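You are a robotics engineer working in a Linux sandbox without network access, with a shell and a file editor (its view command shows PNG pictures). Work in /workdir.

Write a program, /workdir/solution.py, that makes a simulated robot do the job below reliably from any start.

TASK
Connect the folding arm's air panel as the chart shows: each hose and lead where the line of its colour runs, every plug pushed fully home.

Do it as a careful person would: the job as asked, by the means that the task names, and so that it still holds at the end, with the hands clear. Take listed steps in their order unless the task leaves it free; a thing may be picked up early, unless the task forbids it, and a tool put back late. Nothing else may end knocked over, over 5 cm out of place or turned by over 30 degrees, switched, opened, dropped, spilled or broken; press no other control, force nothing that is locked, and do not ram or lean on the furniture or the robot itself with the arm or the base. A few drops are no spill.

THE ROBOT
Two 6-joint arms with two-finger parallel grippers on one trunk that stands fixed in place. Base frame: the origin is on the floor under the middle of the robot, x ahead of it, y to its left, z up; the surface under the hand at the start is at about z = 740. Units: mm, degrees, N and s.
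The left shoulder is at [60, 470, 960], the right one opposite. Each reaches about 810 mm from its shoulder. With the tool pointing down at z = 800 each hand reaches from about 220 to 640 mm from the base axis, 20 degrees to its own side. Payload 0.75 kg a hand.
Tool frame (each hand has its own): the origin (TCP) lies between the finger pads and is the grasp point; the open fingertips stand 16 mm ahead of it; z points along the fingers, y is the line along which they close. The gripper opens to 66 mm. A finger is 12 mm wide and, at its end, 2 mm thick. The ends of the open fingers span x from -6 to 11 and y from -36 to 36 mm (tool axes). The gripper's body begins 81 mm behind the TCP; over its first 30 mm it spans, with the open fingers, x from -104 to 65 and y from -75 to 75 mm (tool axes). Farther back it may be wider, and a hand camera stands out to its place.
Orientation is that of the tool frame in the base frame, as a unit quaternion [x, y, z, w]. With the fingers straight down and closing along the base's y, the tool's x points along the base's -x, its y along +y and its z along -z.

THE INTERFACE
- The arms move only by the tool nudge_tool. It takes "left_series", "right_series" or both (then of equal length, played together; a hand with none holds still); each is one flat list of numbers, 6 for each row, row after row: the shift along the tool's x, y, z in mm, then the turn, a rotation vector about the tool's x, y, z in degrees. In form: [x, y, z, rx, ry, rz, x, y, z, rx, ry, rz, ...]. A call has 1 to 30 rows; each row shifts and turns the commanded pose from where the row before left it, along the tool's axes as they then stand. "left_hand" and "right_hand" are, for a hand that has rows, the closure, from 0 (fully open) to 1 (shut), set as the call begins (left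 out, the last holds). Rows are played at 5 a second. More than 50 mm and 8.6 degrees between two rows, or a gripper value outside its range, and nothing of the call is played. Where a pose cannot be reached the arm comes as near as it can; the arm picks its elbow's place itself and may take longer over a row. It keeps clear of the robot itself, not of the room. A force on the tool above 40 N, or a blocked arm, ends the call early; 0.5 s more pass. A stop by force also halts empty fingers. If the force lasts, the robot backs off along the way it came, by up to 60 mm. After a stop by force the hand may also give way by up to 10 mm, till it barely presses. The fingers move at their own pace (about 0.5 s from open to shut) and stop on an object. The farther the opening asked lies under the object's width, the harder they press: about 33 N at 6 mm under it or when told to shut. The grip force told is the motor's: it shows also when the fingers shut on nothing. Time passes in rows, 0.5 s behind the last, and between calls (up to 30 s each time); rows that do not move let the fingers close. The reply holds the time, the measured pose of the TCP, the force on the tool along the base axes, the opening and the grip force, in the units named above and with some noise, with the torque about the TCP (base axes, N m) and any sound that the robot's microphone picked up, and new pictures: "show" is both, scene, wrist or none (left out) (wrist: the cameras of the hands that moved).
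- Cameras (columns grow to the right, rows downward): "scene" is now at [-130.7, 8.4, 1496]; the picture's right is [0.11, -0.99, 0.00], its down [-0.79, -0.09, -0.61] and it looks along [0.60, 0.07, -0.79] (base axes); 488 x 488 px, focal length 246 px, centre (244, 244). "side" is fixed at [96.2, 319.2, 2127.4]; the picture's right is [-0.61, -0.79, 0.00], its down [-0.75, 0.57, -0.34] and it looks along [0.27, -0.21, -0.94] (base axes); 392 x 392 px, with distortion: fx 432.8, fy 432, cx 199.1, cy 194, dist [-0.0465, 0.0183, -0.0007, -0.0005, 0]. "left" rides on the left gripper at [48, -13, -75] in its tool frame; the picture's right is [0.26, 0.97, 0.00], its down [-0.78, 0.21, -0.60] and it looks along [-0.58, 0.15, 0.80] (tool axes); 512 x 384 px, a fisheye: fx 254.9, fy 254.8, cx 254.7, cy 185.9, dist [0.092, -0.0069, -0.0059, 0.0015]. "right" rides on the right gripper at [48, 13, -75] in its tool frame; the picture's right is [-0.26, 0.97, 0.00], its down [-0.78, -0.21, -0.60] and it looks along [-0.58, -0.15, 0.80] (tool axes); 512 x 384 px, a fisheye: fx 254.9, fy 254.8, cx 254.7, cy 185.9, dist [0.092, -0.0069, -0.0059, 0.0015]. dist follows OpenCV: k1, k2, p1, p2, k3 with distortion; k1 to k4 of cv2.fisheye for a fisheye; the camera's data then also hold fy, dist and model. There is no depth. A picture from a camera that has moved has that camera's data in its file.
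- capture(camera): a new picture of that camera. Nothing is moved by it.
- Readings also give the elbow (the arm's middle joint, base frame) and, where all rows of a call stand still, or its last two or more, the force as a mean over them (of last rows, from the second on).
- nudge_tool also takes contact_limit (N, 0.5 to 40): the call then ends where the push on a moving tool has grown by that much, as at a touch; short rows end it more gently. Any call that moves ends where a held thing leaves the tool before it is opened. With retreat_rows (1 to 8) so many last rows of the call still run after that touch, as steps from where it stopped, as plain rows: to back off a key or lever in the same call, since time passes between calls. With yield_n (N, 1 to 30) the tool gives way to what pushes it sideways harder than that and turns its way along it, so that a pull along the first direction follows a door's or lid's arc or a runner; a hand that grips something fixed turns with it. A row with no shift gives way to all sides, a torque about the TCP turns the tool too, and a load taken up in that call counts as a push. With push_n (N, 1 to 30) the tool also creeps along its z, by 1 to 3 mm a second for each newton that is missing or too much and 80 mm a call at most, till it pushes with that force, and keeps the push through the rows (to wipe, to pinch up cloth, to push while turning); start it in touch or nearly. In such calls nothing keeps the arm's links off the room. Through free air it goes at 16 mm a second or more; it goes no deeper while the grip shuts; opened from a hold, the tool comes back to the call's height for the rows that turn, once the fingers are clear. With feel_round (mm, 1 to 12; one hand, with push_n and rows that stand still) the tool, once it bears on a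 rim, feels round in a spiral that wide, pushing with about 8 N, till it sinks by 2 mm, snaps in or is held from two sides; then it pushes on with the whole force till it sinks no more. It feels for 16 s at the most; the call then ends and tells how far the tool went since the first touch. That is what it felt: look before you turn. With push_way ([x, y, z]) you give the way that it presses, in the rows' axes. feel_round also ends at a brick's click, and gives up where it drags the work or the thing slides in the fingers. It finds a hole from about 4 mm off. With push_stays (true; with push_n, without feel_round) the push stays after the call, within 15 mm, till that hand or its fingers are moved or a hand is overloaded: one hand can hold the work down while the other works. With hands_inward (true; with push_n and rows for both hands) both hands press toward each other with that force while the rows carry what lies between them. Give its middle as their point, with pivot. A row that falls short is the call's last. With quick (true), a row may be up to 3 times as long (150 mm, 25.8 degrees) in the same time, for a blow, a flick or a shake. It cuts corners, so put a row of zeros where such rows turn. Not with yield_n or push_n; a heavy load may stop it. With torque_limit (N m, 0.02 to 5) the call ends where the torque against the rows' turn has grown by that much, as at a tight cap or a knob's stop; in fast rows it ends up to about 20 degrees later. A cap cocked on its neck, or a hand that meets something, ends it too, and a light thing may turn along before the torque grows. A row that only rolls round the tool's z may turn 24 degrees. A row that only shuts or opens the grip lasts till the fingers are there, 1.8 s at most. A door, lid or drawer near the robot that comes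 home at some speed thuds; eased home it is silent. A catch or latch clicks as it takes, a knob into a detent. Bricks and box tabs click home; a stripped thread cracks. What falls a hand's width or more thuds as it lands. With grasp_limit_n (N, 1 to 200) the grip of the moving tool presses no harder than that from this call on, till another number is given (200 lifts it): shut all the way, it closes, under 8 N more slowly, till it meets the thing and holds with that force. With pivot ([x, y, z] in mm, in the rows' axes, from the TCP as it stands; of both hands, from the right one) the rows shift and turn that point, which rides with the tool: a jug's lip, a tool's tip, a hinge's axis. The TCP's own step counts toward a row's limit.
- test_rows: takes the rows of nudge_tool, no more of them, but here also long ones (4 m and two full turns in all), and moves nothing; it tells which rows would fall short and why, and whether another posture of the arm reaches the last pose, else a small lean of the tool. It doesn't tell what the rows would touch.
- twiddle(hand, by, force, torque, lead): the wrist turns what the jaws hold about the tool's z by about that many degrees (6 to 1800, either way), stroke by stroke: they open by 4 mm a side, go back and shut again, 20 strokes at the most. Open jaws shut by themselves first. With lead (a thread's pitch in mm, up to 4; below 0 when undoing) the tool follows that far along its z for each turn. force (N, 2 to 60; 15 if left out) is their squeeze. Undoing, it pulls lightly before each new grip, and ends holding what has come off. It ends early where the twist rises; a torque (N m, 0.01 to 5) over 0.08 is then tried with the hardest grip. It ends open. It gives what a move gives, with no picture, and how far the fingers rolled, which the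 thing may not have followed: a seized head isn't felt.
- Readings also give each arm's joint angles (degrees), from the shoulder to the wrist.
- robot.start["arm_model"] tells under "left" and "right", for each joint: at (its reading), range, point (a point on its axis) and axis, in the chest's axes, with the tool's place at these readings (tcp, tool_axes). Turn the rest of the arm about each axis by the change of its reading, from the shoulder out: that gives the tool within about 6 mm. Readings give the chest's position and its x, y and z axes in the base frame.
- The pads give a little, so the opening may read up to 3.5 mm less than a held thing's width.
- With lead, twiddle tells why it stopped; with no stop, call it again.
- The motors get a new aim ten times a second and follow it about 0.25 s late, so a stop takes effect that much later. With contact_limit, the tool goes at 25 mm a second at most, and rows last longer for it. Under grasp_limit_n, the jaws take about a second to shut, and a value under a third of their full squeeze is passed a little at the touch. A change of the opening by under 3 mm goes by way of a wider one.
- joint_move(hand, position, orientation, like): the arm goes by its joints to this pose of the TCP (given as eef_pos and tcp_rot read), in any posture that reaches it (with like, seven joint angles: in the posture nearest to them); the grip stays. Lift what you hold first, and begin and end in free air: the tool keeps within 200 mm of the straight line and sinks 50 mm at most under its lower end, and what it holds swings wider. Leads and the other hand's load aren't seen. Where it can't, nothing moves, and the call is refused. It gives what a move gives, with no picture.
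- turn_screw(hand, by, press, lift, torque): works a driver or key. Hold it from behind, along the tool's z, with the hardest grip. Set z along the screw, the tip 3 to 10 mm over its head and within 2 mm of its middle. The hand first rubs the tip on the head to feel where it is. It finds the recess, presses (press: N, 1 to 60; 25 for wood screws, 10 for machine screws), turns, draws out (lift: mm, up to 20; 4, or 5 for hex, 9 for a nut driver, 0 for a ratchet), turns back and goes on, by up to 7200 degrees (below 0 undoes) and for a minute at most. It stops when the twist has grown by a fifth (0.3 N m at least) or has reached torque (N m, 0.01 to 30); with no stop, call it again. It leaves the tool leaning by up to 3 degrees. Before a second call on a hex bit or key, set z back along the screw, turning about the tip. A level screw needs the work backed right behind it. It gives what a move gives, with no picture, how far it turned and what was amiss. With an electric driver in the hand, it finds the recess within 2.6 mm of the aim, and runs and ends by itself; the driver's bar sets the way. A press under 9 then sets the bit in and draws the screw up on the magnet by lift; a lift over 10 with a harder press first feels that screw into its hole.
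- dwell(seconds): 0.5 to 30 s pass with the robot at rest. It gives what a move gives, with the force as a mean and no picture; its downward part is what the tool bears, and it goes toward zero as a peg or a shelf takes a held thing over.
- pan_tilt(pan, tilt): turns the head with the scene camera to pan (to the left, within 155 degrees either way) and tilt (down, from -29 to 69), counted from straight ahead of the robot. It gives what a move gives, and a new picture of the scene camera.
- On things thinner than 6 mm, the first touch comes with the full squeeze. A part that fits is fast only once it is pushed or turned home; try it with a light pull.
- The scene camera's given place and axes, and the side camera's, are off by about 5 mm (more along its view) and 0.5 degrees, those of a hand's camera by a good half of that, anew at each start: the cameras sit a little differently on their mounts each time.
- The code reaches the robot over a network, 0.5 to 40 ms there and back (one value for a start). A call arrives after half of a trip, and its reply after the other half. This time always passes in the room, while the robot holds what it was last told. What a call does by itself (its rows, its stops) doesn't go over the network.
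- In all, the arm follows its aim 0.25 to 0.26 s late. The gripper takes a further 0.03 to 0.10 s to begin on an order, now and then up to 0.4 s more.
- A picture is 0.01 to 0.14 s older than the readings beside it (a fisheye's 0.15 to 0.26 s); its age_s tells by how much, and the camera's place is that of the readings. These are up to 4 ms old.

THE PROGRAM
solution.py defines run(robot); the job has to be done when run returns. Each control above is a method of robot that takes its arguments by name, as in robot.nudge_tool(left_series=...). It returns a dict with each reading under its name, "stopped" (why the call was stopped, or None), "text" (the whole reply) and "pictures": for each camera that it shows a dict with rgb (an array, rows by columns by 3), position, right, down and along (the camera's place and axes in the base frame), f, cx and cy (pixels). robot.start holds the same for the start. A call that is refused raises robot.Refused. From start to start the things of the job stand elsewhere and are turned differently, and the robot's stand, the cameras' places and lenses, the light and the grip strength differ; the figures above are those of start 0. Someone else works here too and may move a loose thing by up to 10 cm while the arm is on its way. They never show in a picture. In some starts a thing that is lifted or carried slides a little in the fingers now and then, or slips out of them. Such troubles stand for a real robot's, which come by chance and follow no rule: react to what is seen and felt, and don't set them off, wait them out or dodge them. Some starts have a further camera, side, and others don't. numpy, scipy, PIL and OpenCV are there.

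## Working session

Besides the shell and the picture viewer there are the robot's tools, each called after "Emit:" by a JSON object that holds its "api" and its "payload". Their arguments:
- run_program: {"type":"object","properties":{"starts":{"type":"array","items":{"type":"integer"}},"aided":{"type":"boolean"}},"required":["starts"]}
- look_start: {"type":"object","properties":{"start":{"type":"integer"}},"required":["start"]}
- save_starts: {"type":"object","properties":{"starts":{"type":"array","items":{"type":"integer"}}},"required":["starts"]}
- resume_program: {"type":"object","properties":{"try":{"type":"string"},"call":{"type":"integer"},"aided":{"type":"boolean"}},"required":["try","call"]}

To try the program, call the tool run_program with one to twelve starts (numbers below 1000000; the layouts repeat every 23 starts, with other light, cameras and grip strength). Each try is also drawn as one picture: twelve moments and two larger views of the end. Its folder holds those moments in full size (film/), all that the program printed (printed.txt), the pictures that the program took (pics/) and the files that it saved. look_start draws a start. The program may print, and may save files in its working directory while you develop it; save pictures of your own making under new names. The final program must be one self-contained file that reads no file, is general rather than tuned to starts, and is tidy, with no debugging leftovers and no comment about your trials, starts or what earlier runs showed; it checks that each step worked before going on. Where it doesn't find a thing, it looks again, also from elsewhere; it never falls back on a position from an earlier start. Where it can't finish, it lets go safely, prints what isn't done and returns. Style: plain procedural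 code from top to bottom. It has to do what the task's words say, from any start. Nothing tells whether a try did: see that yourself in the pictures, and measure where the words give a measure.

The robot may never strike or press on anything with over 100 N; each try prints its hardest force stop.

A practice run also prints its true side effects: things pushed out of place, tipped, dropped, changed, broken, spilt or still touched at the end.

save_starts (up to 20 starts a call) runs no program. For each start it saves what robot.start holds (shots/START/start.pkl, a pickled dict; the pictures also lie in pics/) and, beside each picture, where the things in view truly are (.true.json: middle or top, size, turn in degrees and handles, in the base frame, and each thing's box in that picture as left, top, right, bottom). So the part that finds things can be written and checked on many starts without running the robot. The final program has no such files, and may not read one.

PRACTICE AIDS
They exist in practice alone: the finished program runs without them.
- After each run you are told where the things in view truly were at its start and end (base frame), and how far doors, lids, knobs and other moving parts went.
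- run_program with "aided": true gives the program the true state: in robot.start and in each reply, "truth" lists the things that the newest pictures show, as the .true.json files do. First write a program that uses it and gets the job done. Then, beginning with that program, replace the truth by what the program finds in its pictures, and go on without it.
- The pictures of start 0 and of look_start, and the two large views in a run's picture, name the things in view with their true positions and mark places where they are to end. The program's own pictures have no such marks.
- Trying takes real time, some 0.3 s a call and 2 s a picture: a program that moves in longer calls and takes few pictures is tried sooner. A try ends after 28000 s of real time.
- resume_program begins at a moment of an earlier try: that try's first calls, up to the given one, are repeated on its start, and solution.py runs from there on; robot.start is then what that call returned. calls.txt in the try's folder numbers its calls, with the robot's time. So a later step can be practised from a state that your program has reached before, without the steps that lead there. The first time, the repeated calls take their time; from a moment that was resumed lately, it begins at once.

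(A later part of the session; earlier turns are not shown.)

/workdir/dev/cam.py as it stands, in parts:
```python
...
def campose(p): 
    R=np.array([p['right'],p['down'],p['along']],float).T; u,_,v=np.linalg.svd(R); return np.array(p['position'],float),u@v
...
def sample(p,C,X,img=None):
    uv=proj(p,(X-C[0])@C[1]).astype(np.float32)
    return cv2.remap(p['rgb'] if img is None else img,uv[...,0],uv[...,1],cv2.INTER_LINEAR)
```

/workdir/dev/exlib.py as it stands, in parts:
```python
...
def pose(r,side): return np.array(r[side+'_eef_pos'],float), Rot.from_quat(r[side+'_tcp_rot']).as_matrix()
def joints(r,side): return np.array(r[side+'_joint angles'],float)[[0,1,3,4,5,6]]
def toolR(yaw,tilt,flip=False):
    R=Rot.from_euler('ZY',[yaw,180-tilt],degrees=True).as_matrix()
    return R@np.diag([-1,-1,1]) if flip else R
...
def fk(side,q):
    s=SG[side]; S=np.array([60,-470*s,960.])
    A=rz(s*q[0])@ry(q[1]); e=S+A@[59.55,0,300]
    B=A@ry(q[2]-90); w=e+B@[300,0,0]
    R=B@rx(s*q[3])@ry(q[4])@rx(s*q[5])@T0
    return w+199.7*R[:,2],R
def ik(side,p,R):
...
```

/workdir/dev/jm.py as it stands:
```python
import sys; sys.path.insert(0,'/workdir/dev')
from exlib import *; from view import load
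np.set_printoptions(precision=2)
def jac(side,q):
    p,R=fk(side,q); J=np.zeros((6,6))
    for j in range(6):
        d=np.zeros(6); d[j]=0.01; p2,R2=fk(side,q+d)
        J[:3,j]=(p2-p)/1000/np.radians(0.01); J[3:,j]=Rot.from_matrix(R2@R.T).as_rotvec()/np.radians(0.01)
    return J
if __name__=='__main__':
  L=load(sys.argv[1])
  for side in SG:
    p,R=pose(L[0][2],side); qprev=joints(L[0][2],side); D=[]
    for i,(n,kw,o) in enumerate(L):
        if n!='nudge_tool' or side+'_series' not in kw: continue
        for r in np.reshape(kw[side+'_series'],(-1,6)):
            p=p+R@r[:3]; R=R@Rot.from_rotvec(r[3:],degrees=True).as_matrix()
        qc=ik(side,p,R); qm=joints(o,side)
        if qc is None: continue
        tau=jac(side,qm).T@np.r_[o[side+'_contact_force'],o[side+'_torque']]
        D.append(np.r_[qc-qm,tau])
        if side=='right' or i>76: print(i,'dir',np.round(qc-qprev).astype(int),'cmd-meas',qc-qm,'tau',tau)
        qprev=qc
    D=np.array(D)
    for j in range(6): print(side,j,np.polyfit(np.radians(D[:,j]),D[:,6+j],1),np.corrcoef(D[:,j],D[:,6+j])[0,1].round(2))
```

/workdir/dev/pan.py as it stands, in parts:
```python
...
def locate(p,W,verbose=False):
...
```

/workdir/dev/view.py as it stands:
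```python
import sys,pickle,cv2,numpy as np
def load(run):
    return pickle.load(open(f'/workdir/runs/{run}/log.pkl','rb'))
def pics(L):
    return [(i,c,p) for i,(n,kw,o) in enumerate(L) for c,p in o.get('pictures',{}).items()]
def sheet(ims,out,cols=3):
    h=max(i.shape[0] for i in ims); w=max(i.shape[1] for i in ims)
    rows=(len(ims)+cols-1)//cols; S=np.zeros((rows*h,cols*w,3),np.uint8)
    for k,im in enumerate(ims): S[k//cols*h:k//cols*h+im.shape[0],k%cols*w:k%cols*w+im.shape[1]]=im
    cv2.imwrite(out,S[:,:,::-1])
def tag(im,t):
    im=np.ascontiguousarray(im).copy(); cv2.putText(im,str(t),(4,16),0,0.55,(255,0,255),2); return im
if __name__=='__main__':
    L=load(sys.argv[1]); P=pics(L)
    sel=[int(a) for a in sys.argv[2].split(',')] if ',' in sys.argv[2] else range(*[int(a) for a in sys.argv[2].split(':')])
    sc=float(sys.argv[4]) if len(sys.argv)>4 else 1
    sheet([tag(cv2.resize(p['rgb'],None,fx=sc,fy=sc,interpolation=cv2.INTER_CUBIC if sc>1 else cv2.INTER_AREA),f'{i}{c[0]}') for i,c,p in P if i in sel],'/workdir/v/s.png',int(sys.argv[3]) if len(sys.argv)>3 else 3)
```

```bash
cd /workdir; cut -c1-150 runs/005_start0/printed.txt | head -32
```

```text
1 right cmd [470.   0. 900.] err [-2.4  0.4 -7.6] [-0.57  0.62  0.22] F [4.5, 6.2, -0.2] q [48.7 34.8 80.7  2.8 23.4 -3.7] None t 2.5
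 3.4 None
jm t 3.4 lag [-0.12 -0.28  0.03 -0.03 -0.34  0.02] q [ 0.12  0.28 -0.03  0.03  0.34 -0.02] [1.2, 1.6, 2.4]
dwell t 5.9 lag [-0.04 -0.49  0.01 -0.51 -0.37  0.55] q [ 0.04  0.49 -0.01  0.51  0.37 -0.55] [0.9, 0.5, 3.5]
dwell t 11.4 lag [-0.08 -0.56 -0.19 -0.16 -0.13  0.23] q [ 0.08  0.56  0.19  0.16  0.13 -0.23] [-0.6, 0.0, 1.7]
dwell t 19.9 lag [-0.06 -0.7  -0.24  0.03 -0.13  0.04] q [ 0.06  0.7   0.24 -0.03  0.13 -0.04] [-0.6, -1.0, 0.7]
0.4 t 20.8 lag [ 0.11 -0.34 -0.56  0.07  0.16  0.21] q [0.05 0.82 0.24 0.33 0.12 0.19] [-2.9, -3.1, 1.3]
0.4 t 21.7 lag [ 0.01 -0.42 -0.69  0.36 -0.12 -0.39] q [0.31 1.38 0.05 0.44 0.68 1.19] [-4.2, -5.3, 2.0]
0.4 t 22.6 lag [ 0.2  -0.37 -0.85 -0.24  0.02  0.26] q [ 0.28  1.81 -0.11  1.44  0.82  0.94] [-3.9, -5.6, 0.8]
0.4 t 23.6 lag [ 0.26 -0.41 -0.95 -0.72  0.19  0.81] q [ 0.38  2.33 -0.33  2.32  0.93  0.79] [-5.9, -6.1, 0.7]
0.4 t 24.5 lag [ 0.1  -0.25 -1.2   0.1   0.37 -0.15] q [ 0.7   2.65 -0.4   1.9   1.03  2.15] [-4.9, -5.8, 1.6]
-0.4 t 25.4 lag [-0.09 -0.73 -0.71  0.49 -0.16 -0.59] q [ 0.73  2.65 -0.57  1.11  1.28  2.19] [-4.3, -5.0, 1.2]
-0.4 t 26.3 lag [-0.13 -1.24 -0.3  -0.13 -0.24  0.02] q [ 0.61  2.68 -0.66  1.33  1.08  1.18] [0.7, 1.3, 0.1]
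-0.4 t 27.2 lag [-0.23 -1.73  0.01  0.27 -0.48 -0.44] q [ 0.55  2.69 -0.65  0.53  1.04  1.24] [2.2, 2.2, -1.2]
-0.4 t 28.1 lag [-0.15 -2.21  0.03  0.01 -0.32 -0.04] q [ 0.31  2.69 -0.35  0.39  0.6   0.44] [4.7, 4.5, -0.7]
-0.4 t 29.1 lag [-0.21 -2.69  0.11  0.53 -0.29 -0.77] q [ 0.21  2.69 -0.11 -0.53  0.29  0.77] [5.7, 7.2, -2.2]
-0.4 t 30.0 lag [-0.09 -2.77 -0.19 -0.53  0.15  0.38] q [-0.07  2.29  0.51  0.13 -0.43 -0.78] [5.8, 7.4, -2.4]
-0.4 t 30.9 lag [-0.21 -2.69  0.    0.69 -0.09 -0.68] q [-0.11  1.73  0.64 -1.49 -0.47 -0.12] [5.9, 7.6, -3.2]
-0.4 t 31.8 lag [-0.22 -2.62 -0.2   0.5  -0.12 -0.94] q [-0.26  1.18  1.16 -1.7  -0.72 -0.26] [5.9, 7.4, -2.1]
-0.4 t 32.7 lag [-0.09 -2.6  -0.08  0.17 -0.38 -0.34] q [-0.55  0.68  1.36 -1.77 -0.74 -1.26] [5.5, 6.8, -2.4]
-0.4 t 33.7 lag [-0.03 -2.7   0.15 -0.16 -0.59  0.01] q [-0.77  0.3   1.45 -1.84 -0.81 -2.01] [6.2, 8.0, -2.0]
0.4 t 34.6 lag [ 0.15 -2.14 -0.29  0.24 -0.18 -0.21] q [-0.79  0.22  1.57 -1.84 -0.94 -1.39] [-0.5, -1.7, -1.7]
0.4 t 35.5 lag [ 0.16 -1.63 -0.62  0.34  0.09 -0.15] q [-0.64  0.19  1.58 -1.54 -0.93 -1.05] [-1.7, -2.9, -1.3]
0.4 t 36.4 lag [ 0.21 -1.17 -0.66 -0.45  0.11  0.74] q [-0.53  0.21  1.3  -0.35 -0.67 -1.54] [-5.2, -5.2, -1.5]
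0.4 t 37.3 lag [ 0.17 -0.7  -0.67  0.27 -0.03 -0.05] q [-0.33  0.22  0.99 -0.67 -0.25 -0.35] [-3.8, -4.8, 0.3]
0.4 t 38.4 lag [ 0.08 -0.34 -0.92  0.59  0.11 -0.55] q [-0.08  0.34  0.92 -0.59 -0.11  0.55] [-5.9, -5.9, 0.5]
2 t 39.3 lag [ 0.22 -0.41 -0.65  0.   -0.25  0.5 ] q [ 0.58  2.81 -0.95  2.    1.65  1.5 ] [-6.3, -7.2, 1.6]
  dwell t 40.8 lag [ 0.23 -0.4  -0.68 -0.19 -0.09  0.67] q [ 0.57  2.8  -0.92  2.19  1.49  1.33] [-5.1, -5.6, 0.9]
-4 t 41.7 lag [-0.01 -2.62  0.03 -0.05 -0.28 -0.27] q [-0.79  0.22  1.57 -1.95 -1.12 -1.73] [6.8, 6.9, -2.4]
  dwell t 43.2 lag [ 0.05 -2.54 -0.15 -0.58 -0.02  0.41] q [-0.85  0.14  1.75 -1.42 -1.38 -2.41] [5.0, 6.1, -1.4]
4 t 44.2 lag [ 0.33 -0.38 -0.86 -0.5   0.22  0.93] q [ 0.47  2.78 -0.74  2.5   1.18  1.07] [-6.2, -6.8, 0.4]
  dwell t 45.7 lag [ 0.31 -0.41 -0.73 -0.43  0.13  0.85] q [ 0.49  2.81 -0.87  2.43  1.27  1.15] [-5.3, -5.6, 0.7]
```

```bash
cd /workdir; cat > dev/a1.py <<'E'
import sys; sys.path.insert(0,'/workdir/dev')
from exlib import *; from pan import *
np.set_printoptions(precision=2)
L=load('005_start0'); side='right'
p=np.array([470,0,870.]); R=toolR(50,42); q0=ik(side,p,R)
SO=dict(COIL=(0,0),B=(0,61.3),A=(0,107.3),P=(0,153.3),OUT=(0,228.1),ARM=(117,-7.5),HOME=(117,32.6),BEAM=(117,72.7),UP=(117,166.6),SW=(117,221.1),DOWN=(117,275.8))
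W={n:np.array([452+x,-35+y,791.]) for n,(x,y) in SO.items()}
for i,(n,kw,o) in enumerate(L):
    if i<2: continue
    if n=='nudge_tool':
        for r in np.reshape(kw[side+'_series'],(-1,6)):
            p=p+R@r[:3]; R=R@Rot.from_rotvec(r[3:],degrees=True).as_matrix()
    if n!='capture':
        qm=joints(o,side); pm,Rm=pose(o,side)
        if i<20: print(i,'lag',ik(side,p,R)-qm,'fk-read',fk(side,qm)[0]-pm,Rot.from_matrix(fk(side,qm)[1]@Rm.T).as_rotvec(degrees=True))
    else:
        d,obs=locate(o['pictures'][side],W); print(i,'lag',ik(side,p,R)-qm,'dq',qm-q0,'cam',d,len(obs))
E
python3 dev/a1.py
```

```text
2 lag [-0.1  -0.28  0.02 -0.12 -0.41  0.14] fk-read [-0.1  -0.21 -0.21] [-0.06  0.05  0.03]
3 lag [-0.1  -0.48 -0.08 -0.12 -0.31  0.14] fk-read [-0.38 -0.07 -0.34] [-0.06 -0.03 -0.06]
4 lag [-0.1  -0.58 -0.18 -0.02 -0.21  0.14] fk-read [-0.16 -0.08 -0.28] [-0.1   0.01  0.02]
5 lag [ 0.   -0.68 -0.28 -0.02 -0.11  0.14] fk-read [ 0.38 -0.53 -0.02] [-0.02 -0.01 -0.02]
6 lag [ 0.16 -0.3  -0.6  -0.02  0.17  0.34] fk-read [ 0.23 -0.35  0.22] [ 0.   -0.01  0.01]
7 lag [ 0.02 -0.42 -0.62  0.38 -0.25 -0.36] fk-read [ 0.08 -0.05  0.19] [-0.07  0.02  0.02]
8 lag [ 0.18 -0.34 -0.84 -0.02  0.03  0.14] fk-read [0.15 0.02 0.39] [-0.04 -0.11  0.03]
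9 lag [ 0.24 -0.36 -0.96 -0.72  0.11  0.84] fk-read [-0.25  0.02  0.38] [-0.03  0.01  0.05]
10 lag [ 0.1  -0.28 -1.18  0.18  0.29 -0.26] fk-read [-0.06 -0.19 -0.33] [-0.07  0.06 -0.03]
11 lag [-0.06 -0.76 -0.66  0.38 -0.29 -0.46] fk-read [ 0.08 -0.22 -0.2 ] [-0.07  0.08  0.02]
12 lag [-0.12 -1.24 -0.34 -0.22 -0.27  0.14] fk-read [-0.18 -0.19 -0.23] [-0.04  0.04  0.04]
13 lag [-0.28 -1.72 -0.02  0.28 -0.55 -0.46] fk-read [-0.59  0.08 -0.19] [-0.06  0.07  0.04]
14 lag [-0.14 -2.2   0.    0.18 -0.33 -0.16] fk-read [ 0.12 -0.34 -0.12] [-0.07 -0.03 -0.02]
15 lag [-0.2  -2.68  0.12  0.38 -0.41 -0.56] fk-read [-0.18 -0.15 -0.04] [-0.07  0.06  0.07]
16 lag [-0.06 -2.76 -0.16 -0.62  0.11  0.54] fk-read [ 0.26 -0.11  0.27] [-0.01 -0.02  0.04]
17 lag [-0.22 -2.74  0.06  0.68 -0.27 -0.56] fk-read [-0.23 -0.14 -0.49] [-0.17  0.06  0.09]
18 lag [-0.18 -2.72 -0.02  0.18 -0.35 -0.66] fk-read [ 0.19  0.1  -0.34] [-0.04  0.17  0.01]
19 lag [-0.04 -2.6  -0.1  -0.02 -0.43 -0.06] fk-read [ 0.04 -0.37 -0.22] [-0.06  0.04  0.07]
28 lag [ 0.2  -0.38 -0.68  0.08 -0.11  0.34] dq [ 0.6   2.78 -0.92  1.92  1.51  1.66] cam [ 5.58 -2.18  1.66  0.25  2.28 -0.89] 8
31 lag [ 0.   -2.58 -0.08 -0.22 -0.11  0.04] dq [-0.8   0.18  1.68 -1.78 -1.29 -2.04] cam [ 5.52 -1.61  1.2   0.1   2.29 -1.06] 8
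34 lag [ 0.3  -0.48 -0.68 -0.52  0.09  1.04] dq [ 0.5   2.88 -0.92  2.52  1.31  0.96] cam [ 5.8  -1.84  1.72  0.27  2.28 -0.91] 8
37 lag [ 0.   -2.78  0.42 -0.52 -0.71  0.44] dq [-0.    2.78 -0.42  0.52  0.71 -0.44] cam [ 5.46 -2.07  1.58  0.31  2.24 -1.  ] 7
39 lag [ 0.2  -2.78  0.12 -0.52 -0.21  0.44] dq [ 1.3   2.78 -0.12  0.52  0.21 -0.44] cam [ 6.17 -2.07  2.06  0.17  2.3  -0.97] 6
41 lag [ 0.   -2.58  0.02 -0.52 -0.31  0.44] dq [-1.5   2.58 -0.02  0.52  0.31 -0.44] cam [ 5.18 -1.32  1.79  0.23  2.33 -0.99] 7
43 lag [ 0.1  -2.58  0.02  0.18 -0.51 -0.16] dq [-0.1   2.58 -0.02 -0.18  0.51  0.16] cam [ 5.46 -2.08  1.4   0.26  2.22 -1.07] 7
45 lag [ 0.1  -1.08  0.02  0.38 -0.31 -0.36] dq [-0.1   2.58 -0.02 -0.38  0.31  0.36] cam [ 5.45 -1.92  1.53  0.27  2.2  -1.04] 7
47 lag [ 0.1  -2.78  0.02  0.18 -0.31 -0.26] dq [-0.1   1.28 -0.02 -0.18  0.31  0.26] cam [ 5.65 -1.85  1.49  0.14  2.31 -0.98] 8
49 lag [ 0.   -1.28 -0.08  0.58 -0.11 -0.76] dq [-0.    1.28  0.08 -0.58  0.11  0.76] cam [ 5.56 -1.84  1.46  0.12  2.28 -1.01] 9
51 lag [ 0.   -1.28  0.42 -0.12 -0.21  0.34] dq [-0.    1.28  1.08  0.12  0.21 -0.34] cam [ 5.95 -1.64  1.67  0.13  2.29 -0.99] 8
53 lag [ 0.   -1.28 -0.78 -0.42 -0.31  0.54] dq [-0.    1.28 -0.72  0.42  0.31 -0.54] cam [ 5.77 -2.1   1.17  0.16  2.33 -0.92] 9
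55 lag [ 0.   -1.28  0.12  0.98 -0.21 -0.96] dq [-0.    1.28 -0.12 -0.98  0.21  0.96] cam [ 5.74 -1.91  1.07  0.11  2.27 -1.01] 9
57 lag [ 0.   -1.28  0.02  0.88 -0.21 -0.46] dq [-0.    1.28 -0.02  2.12  0.21  0.46] cam [ 6.01 -1.83  1.36  0.2   2.29 -0.91] 8
59 lag [ 0.   -1.28  0.02 -0.22 -0.21 -0.06] dq [-0.    1.28 -0.02 -2.78  0.21  0.06] cam [ 5.41 -1.85  1.21  0.07  2.32 -1.05] 9
61 lag [ 0.   -1.28 -0.08  1.18 -0.21 -0.66] dq [-0.    1.28  0.08 -1.18  0.21  0.66] cam [ 5.81 -1.87  1.27  0.1   2.31 -0.98] 8
63 lag [ 0.   -1.28 -0.08  0.28 -0.41 -0.06] dq [-0.    1.28  0.08 -0.28  3.41  0.06] cam [ 5.17 -1.75  1.36  0.28  2.28 -0.95] 7
65 lag [ 0.   -1.28 -0.08 -0.02 -0.71  0.04] dq [-0.    1.28  0.08  0.02 -2.29 -0.04] cam [ 5.75 -2.14  1.1   0.11  2.23 -1.02] 9
67 lag [ 0.   -1.28 -0.08  0.18 -0.11 -0.06] dq [-0.    1.28  0.08 -0.18  0.11  0.06] cam [ 5.65 -1.88  1.32  0.12  2.28 -1.  ] 9
69 lag [ 0.   -1.28 -0.08  0.28 -0.01 -0.36] dq [-0.    1.28  0.08 -0.28  0.01  3.36] cam [ 6.   -2.01  1.28  0.13  2.29 -0.97] 9
71 lag [ 0.   -1.28 -0.08 -0.22 -0.21 -0.06] dq [-0.    1.28  0.08  0.22  0.21 -2.94] cam [ 5.52 -1.54  1.27  0.16  2.28 -1.02] 10
73 lag [ 0.   -1.28 -0.08  0.08 -0.21  0.24] dq [-0.    1.28  0.08 -0.08  0.21 -0.24] cam [ 5.82 -1.68  1.11  0.13  2.28 -0.98] 8
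```

```bash
cd /workdir; cat > dev/a2.py <<'E'
import sys; sys.path.insert(0,'/workdir/dev')
from jm import *
L=load('005_start0'); side='right'
p=np.array([470,0,870.]); R=toolR(50,42); D=[]
for i,(n,kw,o) in enumerate(L):
    if i<2 or n=='capture': continue
    if n=='nudge_tool':
        for r in np.reshape(kw[side+'_series'],(-1,6)):
            p=p+R@r[:3]; R=R@Rot.from_rotvec(r[3:],degrees=True).as_matrix()
    qm=joints(o,side); F=o.get(side+'_mean force',o[side+'_contact_force'])
    J=jac(side,qm)
    D.append(np.r_[np.radians(ik(side,p,R)-qm),J.T@np.r_[F,o[side+'_torque']],J[:3].T@F,F,o[side+'_torque']])
D=np.array(D); A=np.c_[D[:,:6],np.ones(len(D))]
print(J)
for nm,sl in [('full',slice(6,12)),('force',slice(12,18)),('wrench',slice(18,24))]:
    c=np.linalg.lstsq(A,D[:,sl],rcond=None)[0]; print(nm); print(c.T, (A@c-D[:,sl]).std(0))
E
python3 dev/a2.py
```

```text
[[-0.47 -0.07 -0.2  -0.05 -0.11  0.  ]
 [ 0.41 -0.08 -0.23  0.04 -0.11  0.  ]
 [ 0.   -0.62 -0.39  0.   -0.13  0.  ]
 [ 0.   -0.75 -0.75  0.57 -0.73  0.42]
 [ 0.    0.66  0.66  0.65  0.68  0.5 ]
 [ 1.    0.    0.   -0.51  0.04 -0.76]]
full
[[ -45.04   -2.6   -10.31   11.69  -11.08   23.63   -0.12]
 [  90.62  -52.06  -82.92   33.68  -26.63   23.67   -1.64]
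 [ 220.36   10.14 -163.61   52.54  -86.21   31.29   -0.92]
 [ -15.75   -0.53   -0.05   -1.63    1.61   -1.56    0.  ]
 [  83.29   11.83  -79.54   19.32  -47.92   14.13   -0.3 ]
 [  -8.66   -0.3    -0.35   -2.28    2.4    -3.21    0.01]] [0.21 0.29 0.54 0.04 0.23 0.04]
force
[[ -48.89   -3.    -10.77   10.82   -8.61   22.45   -0.13]
 [ 131.62  -51.37  -81.97   42.    -18.63   23.85   -1.62]
 [ 261.37   10.84 -162.66   60.86  -78.21   31.48   -0.89]
 [  -6.97   -0.34    0.24    0.87   -0.43    2.14   -0.01]
 [ 124.35   12.51  -78.61   27.67  -39.85   14.37   -0.28]
 [   0.      0.      0.      0.      0.      0.      0.  ]] [0.21 0.35 0.61 0.02 0.29 0.  ]
wrench
[[-431.05 -114.93  316.69 -109.33  192.36  -74.03   -0.18]
 [-614.25 -137.84  343.44  -96.78  200.28  -29.37   -0.5 ]
 [ -72.29  115.71   49.49  -44.26  -18.13  -28.9     2.72]
 [  25.68    0.53    0.67    4.63    6.59   -2.27    0.02]
 [ -33.     -0.45   -0.69   -7.34   -4.64   -2.86   -0.01]
 [   3.85    0.39    0.46    0.86   -2.47    1.19    0.  ]] [1.18 1.38 0.41 0.07 0.06 0.03]
```

```bash
cd /workdir; cat > dev/a3.py <<'E'
import sys; sys.path.insert(0,'/workdir/dev')
from pan import *
L=load('004_start0'); P={i:p for i,c,p in pics(L) if i>0}
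ims=[]
for i,a,b,z in [(33,(209,85),(226,158),747.5),(33,(293,70),(300,146),747.5),(36,(200,90),(290,84),746.5),(36,(205,161),(284,155),746.5),(64,(275,73),(197,110),746.5),(66,(287,99),(180,110),747.5),(66,(303,179),(208,183),747.5),(64,(308,152),(237,181),746.5)]:
    C=campose(P[i]); e=[]
    for uv in (a,b):
        d=C[1]@ray(P[i],uv); e.append(C[0]+d*(z-C[0][2])/d[2])
    m=(e[0]+e[1])/2; u=(e[1]-e[0])/np.linalg.norm(e[1]-e[0]); v=np.cross(u,m-C[0]); v/=np.linalg.norm(v)
    print(i,m,np.linalg.norm(m-C[0]),np.degrees(np.arccos(u@(m-C[0])/np.linalg.norm(m-C[0]))))
    s,t=np.meshgrid(np.arange(-35,35,0.1),np.arange(-12,12,0.1))
    im=sample(P[i],C,m+s[...,None]*u+t[...,None]*v)
    for k in range(0,700,50): im[:8,k]=255
    ims.append(im)
sheet(ims,'/workdir/v/s.png',2)
E
python3 dev/a3.py
```

```text
33 [ 385.15 -156.54  747.5 ] 157.9246725293449 67.5864767876907
33 [ 345.56 -129.23  747.5 ] 155.0200320526404 67.81857585357612
36 [ 596.21 -188.35  746.5 ] 133.86409493216468 89.30381249752762
36 [ 645.91 -176.55  746.5 ] 164.6037417991953 90.7301121605978
64 [595.81 343.58 746.5 ] 133.53417531544858 79.47890542488443
66 [477.59 352.32 747.5 ] 120.57656207919108 84.18517966710087
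66 [519.58 366.49 747.5 ] 138.92178253451505 89.18119652468512
64 [639.22 367.48 746.5 ] 151.96892487048316 79.82060455424785
```

View /workdir/v/s.png

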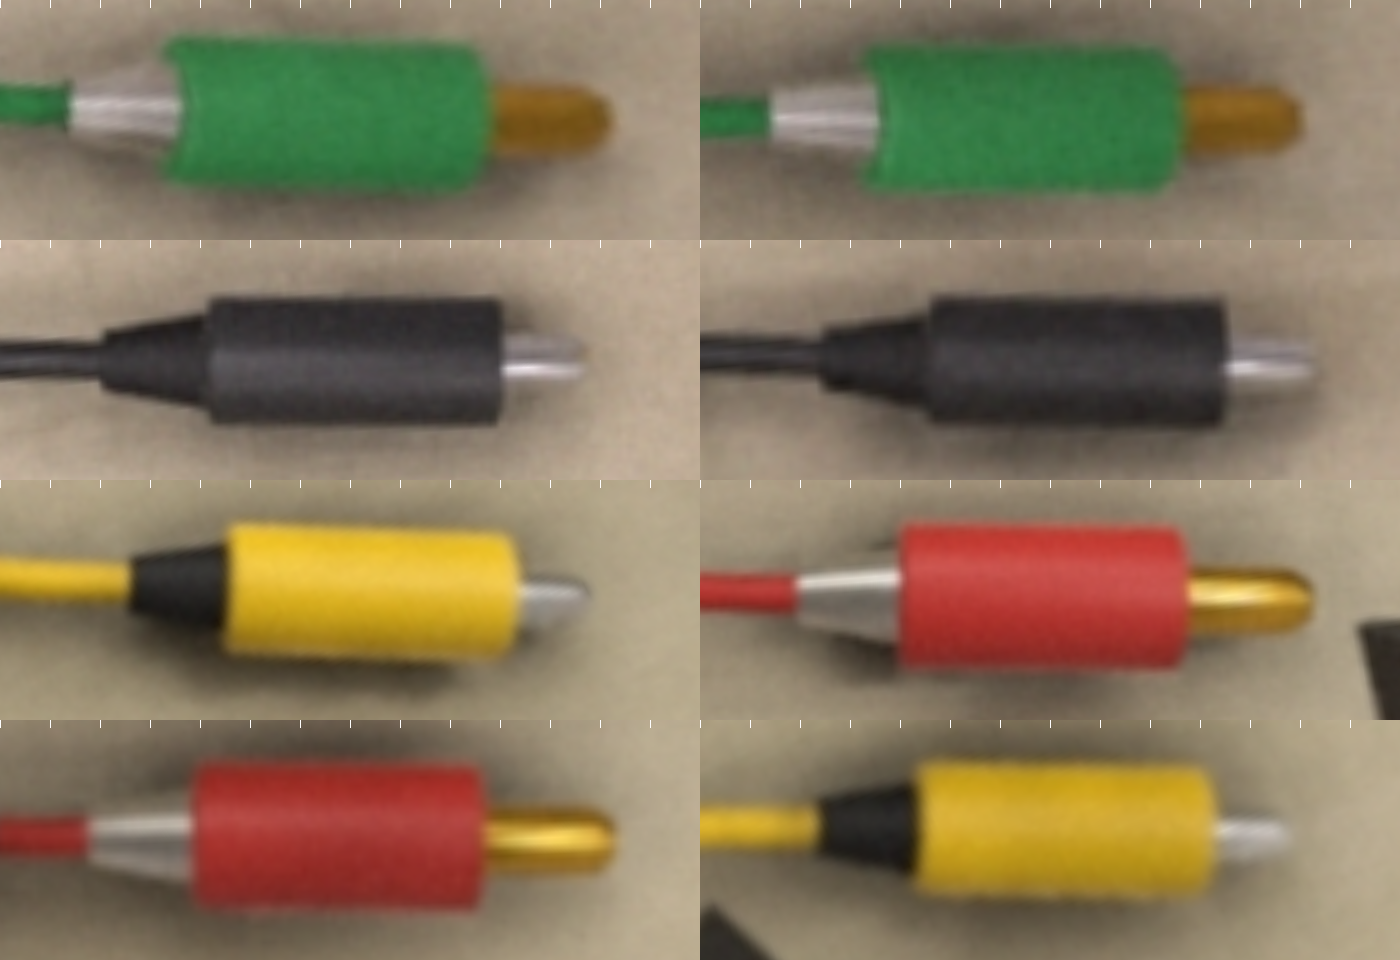

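```bash
mkdir -p /workdir/src && cd /workdir && cat > src/10_motion.py <<'E'
import itertools

import cv2
import numpy as np
from scipy import ndimage
from scipy.optimize import least_squares
from scipy.spatial.transform import Rotation

UP = np.array([0.0, 0.0, 1.0])
TABLE_Z = 740.0

# ---------------------------------------------------------------- arms

SIGN = {"left": -1, "right": 1}
UPPER_ARM, FOREARM, HAND = np.array([59.55, 0.0, 300.0]), 300.0, 199.7
TOOL_AT_ZERO = np.array([[0.0, 0, 1], [0, 1, 0], [-1, 0, 0]])
JOINT_RANGE = np.array([[-170, 170], [-98, 66], [28, 172], [-170, 170], [-100, 120], [-172, 172]])


def unit(v):
    return v / (np.linalg.norm(v, axis=-1, keepdims=True) + 1e-12)


def turn(axis, degrees):
    c, s = np.cos(np.radians(degrees)), np.sin(np.radians(degrees))
    rows = {"x": [[1, 0, 0], [0, c, -s], [0, s, c]],
            "y": [[c, 0, s], [0, 1, 0], [-s, 0, c]],
            "z": [[c, -s, 0], [s, c, 0], [0, 0, 1]]}
    return np.array(rows[axis])


def spin(vector):
    return Rotation.from_rotvec(vector, degrees=True).as_matrix()


def spin_of(matrix):
    return Rotation.from_matrix(matrix).as_rotvec(degrees=True)


def bearing(v):
    return np.degrees(np.arctan2(v[1], v[0]))


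def leaning(heading, lean, camera_on_top=False):
    """Tool axes for fingers that point down and lean toward a heading."""
    axes = turn("z", heading) @ turn("y", 180 - lean)
    return axes @ turn("z", 180) if camera_on_top else axes


def shoulder(side):
    return np.array([60.0, -470.0 * SIGN[side], 960.0])


def forward(side, q):
    s = SIGN[side]
    upper = turn("z", s * q[0]) @ turn("y", q[1])
    fore = upper @ turn("y", q[2] - 90)
    axes = fore @ turn("x", s * q[3]) @ turn("y", q[4]) @ turn("x", s * q[5]) @ TOOL_AT_ZERO
    return shoulder(side) + upper @ UPPER_ARM + FOREARM * fore[:, 0] + HAND * axes[:, 2], axes


def inverse(side, place, axes):
    """Joint angles for a tool pose, or None where it is out of reach."""
    s = SIGN[side]
    wrist = place - HAND * axes[:, 2] - shoulder(side)
    span, upper = np.linalg.norm(wrist), np.linalg.norm(UPPER_ARM)
    if not 100 < span < upper + FOREARM:
        return None
    rise = np.degrees(np.arcsin(wrist[2] / span))
    upper_rise = rise + np.degrees(np.arccos((upper**2 + span**2 - FOREARM**2) / (2 * upper * span)))
    fore_rise = rise - np.degrees(np.arccos((FOREARM**2 + span**2 - upper**2) / (2 * FOREARM * span)))
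    lift = np.degrees(np.arctan2(UPPER_ARM[2], UPPER_ARM[0])) - upper_rise
    m = (turn("z", bearing(wrist)) @ turn("y", -fore_rise)).T @ axes @ TOOL_AT_ZERO.T
    roll, pitch, twist = np.degrees([np.arctan2(m[1, 0], -m[2, 0]), np.arccos(np.clip(m[0, 0], -1, 1)),
                                     np.arctan2(m[0, 1], m[0, 2])])
    return np.array([s * bearing(wrist), lift, 90 - fore_rise - lift, s * roll, pitch, s * twist])


def in_range(q):
    return q is not None and np.all(q > JOINT_RANGE[:, 0]) and np.all(q < JOINT_RANGE[:, 1])


def jacobian(side, q):
    """Tool shift in mm for each degree of each joint."""
    place = forward(side, q)[0]
    return np.array([(forward(side, q + 0.01 * e)[0] - place) / 0.01 for e in np.eye(6)]).T


def tool(job, side):
    reading = job["reading"]
    return np.array(reading[side + "_eef_pos"], float), Rotation.from_quat(reading[side + "_tcp_rot"]).as_matrix()


def joints(job, side):
    """The joint readings, sharpened by the finer reading of the tool's place."""
    q = np.array(job["reading"][side + "_joint angles"], float)[[0, 1, 3, 4, 5, 6]]
    miss = tool(job, side)[0] - forward(side, q)[0]
    j = jacobian(side, q)
    return q + j.T @ np.linalg.solve(j @ j.T + 2 * np.eye(3), miss)


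def send(job, side, aims, still=1, **options):
    """Play joint aims as rows of the tool. Gives the reason of a stop, or None."""
    arm = job[side]
    rows, reached = [], []
    last = arm["aim"]
    for aim in list(aims) + [aims[-1] if len(aims) else last] * still:
        (p0, r0), (p1, r1) = forward(side, last), forward(side, aim)
        parts = int(max(np.linalg.norm(p1 - p0) / 42, np.linalg.norm(spin_of(r0.T @ r1)) / 7.8)) + 1
        for k in range(1, parts + 1):
            q = last + (aim - last) * k / parts
            p1, r1 = forward(side, q)
            rows.append(np.r_[r0.T @ (p1 - p0), spin_of(r0.T @ r1)])
            reached.append(q)
            p0, r0 = p1, r1
        last = aim
    for first in range(0, len(rows), 30):
        reading = job["robot"].nudge_tool(**{side + "_series": np.ravel(rows[first:first + 30]).tolist(),
                                             side + "_hand": arm["closure"]}, **options)
        job["reading"] = reading
        job["heard"] += reading.get("sound", "") if isinstance(reading.get("sound", ""), str) else str(reading["sound"])
        arm["aim"] = reached[:first + 30][-1]
        if reading["stopped"]:
            arm["aim"] = joints(job, side) + arm["lag"]
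            return reading["stopped"]
    return None


def follow(job, side, path, learn=True, **options):
    """Move through joint postures, leading each joint by the lag that its friction causes."""
    arm = job[side]
    last = joints(job, side)
    lead = np.clip(arm["aim"] - last, arm["lag"] - arm["play"], arm["lag"] + arm["play"])
    moved = np.zeros(6, bool)
    anchor, aims = last.copy(), []
    for q in path:
        moving = np.abs(q - anchor) > 0.03
        lead = np.where(moving, arm["lag"] + arm["play"] * np.sign(q - anchor), lead)
        anchor = np.where(moving, q, anchor)
        moved |= moving
        aims.append(q + lead)
    stop = send(job, side, aims, **options)
    if learn and not stop:
        arm["lag"] = arm["lag"] + moved * LEARNING * np.clip(path[-1] - joints(job, side), -0.8, 0.8)
    return stop


LEARNING = np.array([0.5, 0.8, 0.6, 0.2, 0.4, 0.2])


def straight_path(side, q, place, axes, step):
    """Joint postures along a straight line of the tool, or None where the arm cannot follow it."""
    p0, r0 = forward(side, q)
    swing = spin_of(r0.T @ axes)
    count = int(max(np.linalg.norm(place - p0) / step, np.linalg.norm(swing) / 7)) + 1
    path = []
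    for k in range(1, count + 1):
        nxt = inverse(side, p0 + (place - p0) * k / count, r0 @ spin(swing * k / count))
        if nxt is None or np.abs(nxt - q).max() > 40:
            return None
        path.append(nxt)
        q = nxt
    return path


def slide(job, side, place, axes=None, step=25, **options):
    axes = tool(job, side)[1] if axes is None else axes
    path = straight_path(side, joints(job, side), place, axes, step)
    return "out of reach" if path is None else follow(job, side, path, **options)


def swing_path(side, q0, q1):
    (p0, r0), (p1, r1) = forward(side, q0), forward(side, q1)
    count = int(max(np.linalg.norm(p1 - p0) / 25, np.abs(q1 - q0).max() / 6)) + 1
    return [q0 + (q1 - q0) * k / count for k in range(1, count + 1)]


def grip(job, side, opening):
    job[side]["closure"] = float(np.clip(1 - opening / 66, 0, 1))
    send(job, side, [], still=4)
    return job["reading"][side + "_opening"]


def new_job(robot):
    job = {"robot": robot, "reading": robot.start, "heard": ""}
    for side in SIGN:
        job[side] = {"aim": joints(job, side), "closure": 0.0,
                     "lag": np.array([0, -1.3, -0.35, 0, -0.15, 0]),
                     "play": np.array([0.17, 1.15, 0.45, 0.2, 0.15, 0.15])}
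    return job


def take_aim(job, side, q):
    """Command a posture outright, so that the arm's aim is known exactly."""
    place, axes = forward(side, q)
    job["reading"] = job["robot"].joint_move(hand=side, position=place.tolist(), like=np.insert(q, 2, 0).tolist(),
                                             orientation=Rotation.from_matrix(axes).as_quat().tolist())
    job[side]["aim"] = q

E
cat > src/20_camera.py <<'E'

# ---------------------------------------------------------------- cameras


def view_of(picture):
    view = dict(picture)
    u, _, v = np.linalg.svd(np.array([picture["right"], picture["down"], picture["along"]], float).T)
    view["axes"] = u @ v
    view["position"] = np.array(picture["position"], float)
    view["image"] = np.asarray(picture["rgb"], np.float32)
    return view


def look(job, camera):
    return view_of(job["robot"].capture(camera=camera)["pictures"][camera])


def lens(view, angle):
    k, a2 = view["dist"], angle * angle
    return 1 + a2 * (k[0] + a2 * (k[1] + a2 * (k[2] + a2 * k[3])))


def project(view, points):
    p = (points - view["position"]) @ view["axes"]
    if view.get("model") == "fisheye":
        off = np.hypot(p[..., 0], p[..., 1]) + 1e-9
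        angle = np.minimum(np.arctan2(off, p[..., 2]), 1.5)
        scale = angle * lens(view, angle) / off
    else:
        scale = 1 / np.maximum(p[..., 2], 1e-3)
    return np.stack([view["cx"] + view["f"] * scale * p[..., 0],
                     view["cy"] + view.get("fy", view["f"]) * scale * p[..., 1]], -1)


def sight(view, pixels):
    """Directions in which pixels of a hand's camera look."""
    xy = (np.asarray(pixels, float) - [view["cx"], view["cy"]]) / [view["f"], view["fy"]]
    off = np.linalg.norm(xy, axis=-1, keepdims=True) + 1e-9
    angle = off
    for _ in range(10):
        angle = off / lens(view, angle)
    return np.concatenate([xy / off * np.sin(angle), np.cos(angle)], -1) @ view["axes"].T


def read(image, pixels):
    pixels = pixels.astype(np.float32)
    return cv2.remap(image, pixels[..., 0], pixels[..., 1], cv2.INTER_LINEAR)


def in_picture(view, pixels, margin=3):
    height, width = view["image"].shape[:2]
    return np.all((pixels > margin) & (pixels < np.array([width, height]) - 1 - margin), axis=-1)


def level_grid(centre, reach, step):
    """Points of a level square: rows run along x, columns along y."""
    ticks = np.arange(-int(reach / step), int(reach / step) + 1) * step
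    x, y = np.meshgrid(ticks, ticks, indexing="ij")
    return centre + np.stack([x, y, 0 * x], -1)


def moved_view(view, change):
    return dict(view, position=view["position"] + change[:3], axes=spin(change[3:]) @ view["axes"])

E
cat > dev/rec.py <<'E'

import pickle, time
np.set_printoptions(precision=2, suppress=True, linewidth=170)
LOG=[]
class Rec:
    def __init__(s, robot):
        s.r=robot; s.start=robot.start; s.Refused=robot.Refused; s.truth=robot.start.get('truth')
        LOG.append(('start',{},robot.start))
    def __getattr__(s,name):
        def f(**kw):
            out=getattr(s.r,name)(**kw)
            LOG.append((name,kw,out))
            if out.get('truth'): s.truth=out['truth']
            extra=[k for k in out if k not in LOG[0][2] and k not in ('pictures','taken','truth') and 'mean force' not in k and 'joints allow' not in k]
            if out['stopped'] or extra: print('   [%d]'%(len(LOG)-1),name,out['stopped'],{k:out[k] for k in extra})
            return out
        return f
def save(): pickle.dump(LOG,open('log.pkl','wb'))
def say(*a): print(len(LOG)-1,*a)
def tplugs(rb,col): return [t for t in rb.truth if t['name'].startswith(col) and 'plug' in t['name']]
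E
cat > dev/ex3.py <<'E'
def st(job,side,tag,want=None):
    r=job['reading']; p,R=tool(job,side)
    say(tag,'p',p,'' if want is None else ('err',p-want),'lag',job[side]['aim']-joints(job,side),'F',r[side+'_contact_force'],'open',r[side+'_opening'],r[side+'_grasp_force'])
def run(robot):
    rb=Rec(robot); job=new_job(rb); side='right'
    try:
        take_aim(job,side,joints(job,side))
        a=np.array([np.cos(np.radians(63)),np.sin(np.radians(63)),0]); c=np.array([381,-162,747.5])
        R=leaning(63,45,True); front=c+13*a
        tcp=front-22*a+UP*8.1-np.array([3,0,0])
        job[side]['closure']=0.45
        follow(job,side,swing_path(side,joints(job,side),inverse(side,tcp+UP*120,R))); st(job,side,'high',tcp+UP*120); look(job,side)
        slide(job,side,tcp+UP*30,R); st(job,side,'hover',tcp+UP*30)
        slide(job,side,tcp+UP*30,R); st(job,side,'hover',tcp+UP*30); look(job,side)
        for h in [15,8,4,0,-4,-8,-12]:
            slide(job,side,tcp+UP*h,R,learn=h>5,still=2); st(job,side,h,tcp+UP*h)
            if h in (8,0,-12): look(job,side)
        grip(job,side,0); st(job,side,'grip'); look(job,side)
        slide(job,side,tcp+UP*40,R); st(job,side,'lift'); look(job,side); say(tplugs(rb,'green'))
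        slide(job,side,tcp+UP*100,R); st(job,side,'lift'); look(job,side); say(tplugs(rb,'green'))
        S=np.array([452-5,26+2,791.]); R2=leaning(48,45); t2=S+UP*(22+13+15)+R2@[0.707,0,-0.707]*8.1
        follow(job,side,swing_path(side,joints(job,side),inverse(side,t2+UP*20,R2))); st(job,side,'over',t2+UP*20); look(job,side); look(job,'scene'); say(tplugs(rb,'green'))
        slide(job,side,t2,R2); st(job,side,'hover',t2); look(job,side); say(tplugs(rb,'green'))
        take_aim(job,'left',joints(job,'left'))
        follow(job,'left',swing_path('left',joints(job,'left'),inverse('left',np.array([420,180,880.]),leaning(-70,30)))); look(job,'left')
    finally: save()
E
cat src/10_motion.py src/20_camera.py dev/rec.py dev/ex3.py > solution.py
cat > dev/p.sh <<'E'
#!/bin/bash
cut -c1-${2:-220} /workdir/runs/$(ls /workdir/runs | grep "^$1" | head -1)/printed.txt
E
chmod +x dev/p.sh
```

```text
(no output)
```

Emit:
{"api": "run_program", "payload": {"starts": [0], "aided": true}}

```text
start 0: the program ran to its end; ended at 36 s after 31 calls; force stops 0; side effects: ap green hose b is still touched; ap green hose b does not stay where it was left; picture: runs/006_start0/film.png
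truly, at the start (base frame, mm): blue hose middle [403.0, 392.0, 743.0]; blue hose plug middle [339.0, 300.0, 747.0], turned 150.0 degrees; blue hose plug middle [383.0, 281.0, 747.0], turned 149.0 degrees; red hose middle [471.0, 469.0, 746.0]; red hose plug middle [476.0, 354.0, 747.0], turned -168.0 degrees; red hose plug middle [517.0, 370.0, 747.0], turned -170.0 degrees; green hose middle [297.0, -237.0, 743.0]; green hose plug middle [342.0, -133.0, 747.0], turned -32.0 degrees; green hose plug middle [381.0, -162.0, 747.0], turned -27.0 degrees; black lead middle [647.0, -289.0, 743.0]; black lead plug middle [594.0, -192.0, 746.0], turned 24.0 degrees; black lead plug middle [640.0, -179.0, 746.0], turned 32.0 degrees; yellow lead middle [550.0, 445.0, 745.0]; yellow lead plug middle [591.0, 344.0, 746.0], turned 34.0 degrees; yellow lead plug middle [633.0, 370.0, 746.0], turned 35.0 degrees
truly, at the end (base frame, mm): blue hose middle [403.0, 392.0, 743.0]; blue hose plug middle [339.0, 300.0, 747.0], turned 150.0 degrees; blue hose plug middle [383.0, 281.0, 747.0], turned 149.0 degrees; red hose middle [471.0, 469.0, 746.0]; red hose plug middle [476.0, 354.0, 747.0], turned -168.0 degrees; red hose plug middle [517.0, 370.0, 747.0], turned -170.0 degrees; green hose middle [498.0, -36.0, 804.0]; green hose plug middle [369.0, -111.0, 748.0], turned 113.0 degrees; green hose plug middle [463.0, 19.0, 833.0], turned 39.0 degrees; black lead middle [647.0, -289.0, 743.0]; black lead plug middle [594.0, -192.0, 746.0], turned 24.0 degrees; black lead plug middle [640.0, -179.0, 746.0], turned 32.0 degrees; yellow lead middle [550.0, 445.0, 745.0]; yellow lead plug middle [591.0, 344.0, 746.0], turned 34.0 degrees; yellow lead plug middle [633.0, 370.0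, 746.0], turned 35.0 degrees; chart middle [822.0, 214.0, 873.0], turned -91.0 degrees
9.5] ('err', array([-0.31,  0.32, -0.1 ])) lag [ 0.06 -0.04 -0.86 -0.3   0.39  0.44] F [-3.6, -2.3, 3.9] open 36.0 0.0
11 0 p [ 375.4 -169.8  755.7] ('err', array([1.49, 0.22, 0.1 ])) lag [-0.02 -0.15 -0.57  0.35  0.36 -0.12] F [-2.5, -1.3, 2.7] open 36.0 0.0
13 -4 p [ 374.1 -169.9  750.4] ('err', array([ 0.19,  0.12, -1.2 ])) lag [ 0.23 -0.34  0.15 -0.14  0.05  0.25] F [2.4, 1.3, 2.0] open 36.0 0.0
14 -8 p [ 373.8 -169.9  746.8] ('err', array([-0.11,  0.12, -0.8 ])) lag [ 0.04 -0.17 -0.81 -0.56  0.41  0.46] F [-3.1, -4.6, 5.4] open 36.0 0.1
15 -12 p [ 375.6 -168.5  746.8] ('err', array([1.69, 1.52, 3.2 ])) lag [-0.08  0.22 -0.74  0.11 -0.04  0.01] F [-8.1, -4.5, 9.1] open 36.2 1.1
17 grip p [ 376.8 -169.2  746.4]  lag [ 0.14  0.11 -0.6   0.4  -0.04 -0.69] F [-7.0, -4.0, 14.5] open 13.6 33.4
19 lift p [ 375.6 -168.6  796.9]  lag [ 0.29 -2.51  0.21 -1.02 -0.66  1.34] F [4.2, 2.5, -5.3] open 13.6 33.2
20 [{'name': 'green hose plug', 'centre': [342.0, -133.0, 748.0], 'size': [15.0, 15.0, 52.0], 'yaw': -29.0, 'tilt': 90, 'foot_top_z': [740.0, 755.0]}, {'name': 'green hose plug', 'centre': [392.0, -170.0, 790.0], 'size': [15.0, 15.0, 52.0], 'yaw': 75.0, 'tilt': 116, 'foot_top_z': [771.0, 809.0]}]
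21 lift p [ 375.5 -169.4  859.7]  lag [ 0.11 -1.94 -0.65 -0.66  0.11  0.89] F [-0.5, -1.1, -3.0] open 13.6 32.0
22 [{'name': 'green hose plug', 'centre': [340.0, -131.0, 748.0], 'size': [15.0, 15.0, 52.0], 'yaw': -31.0, 'tilt': 90, 'foot_top_z': [738.0, 757.0]}, {'name': 'green hose plug', 'centre': [388.0, -169.0, 852.0], 'size': [15.0, 15.0, 52.0], 'yaw': 77.0, 'tilt': 116, 'foot_top_z': [833.0, 871.0]}]
24 over p [441.   19.4 851.8] ('err', array([-0.58, -2.58, -9.2 ])) lag [ 0.3  -0.48 -0.82 -1.04 -0.31  0.51] F [-4.3, -7.3, 1.9] open 13.6 33.6
26 [{'name': 'green hose plug', 'centre': [369.0, -111.0, 748.0], 'size': [15.0, 15.0, 52.0], 'yaw': 113.0, 'tilt': 90, 'foot_top_z': [737.0, 758.0]}, {'name': 'green hose plug', 'centre': [461.0, 18.0, 847.0], 'size': [15.0, 15.0, 52.0], 'yaw': 40.0, 'tilt': 26, 'foot_top_z': [820.0, 874.0]}]
27 hover p [442.5  21.4 839.9] ('err', array([ 0.92, -0.58, -1.1 ])) lag [ 0.35 -0.48  0.25 -0.97 -0.29  1.16] F [1.2, 2.4, 1.7] open 13.6 33.2
28 [{'name': 'green hose plug', 'centre': [369.0, -111.0, 748.0], 'size': [15.0, 15.0, 52.0], 'yaw': 113.0, 'tilt': 90, 'foot_top_z': [737.0, 758.0]}, {'name': 'green hose plug', 'centre': [464.0, 19.0, 835.0], 'size': [15.0, 15.0, 52.0], 'yaw': 39.0, 'tilt': 26, 'foot_top_z': [808.0, 862.0]}]
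```

```bash
cd /workdir; dev/p.sh 006 | head -7; python3 dev/view.py 006_start0 1:40
```

```text
2 high p [ 374.5 -169.4  880.8] ('err', array([0.59, 0.62, 5.2 ])) lag [-0.29 -1.7  -0.03 -0.5  -0.1   0.77] F [4.9, 3.4, -2.3] open 36.0 0.0
4 hover p [ 373.5 -171.6  781.2] ('err', array([-0.41, -1.58, -4.4 ])) lag [-0.13 -0.17 -0.85 -0.26  0.09  0.25] F [-4.1, -2.0, 3.1] open 36.0 0.1
5 hover p [ 375.3 -168.7  788.4] ('err', array([1.39, 1.32, 2.8 ])) lag [ 0.16 -2.03 -0.62  0.17  0.2  -0.1 ] F [-0.8, -1.2, -3.2] open 36.0 0.1
7 15 p [ 373.3 -170.9  768.8] ('err', array([-0.61, -0.88, -1.8 ])) lag [ 0.13  0.04 -0.92 -0.11  0.25  0.27] F [-3.2, -3.0, 2.8] open 36.0 0.0
8 8 p [ 375.1 -171.   762.5] ('err', array([ 1.19, -0.98, -1.1 ])) lag [-0.06 -0.14 -0.83 -0.39  0.15  0.36] F [-3.1, -2.4, 4.0] open 36.0 0.1
10 4 p [ 373.6 -169.7  759.5] ('err', array([-0.31,  0.32, -0.1 ])) lag [ 0.06 -0.04 -0.86 -0.3   0.39  0.44] F [-3.6, -2.3, 3.9] open 36.0 0.0
11 0 p [ 375.4 -169.8  755.7] ('err', array([1.49, 0.22, 0.1 ])) lag [-0.02 -0.15 -0.57  0.35  0.36 -0.12] F [-2.5, -1.3, 2.7] open 36.0 0.0
```

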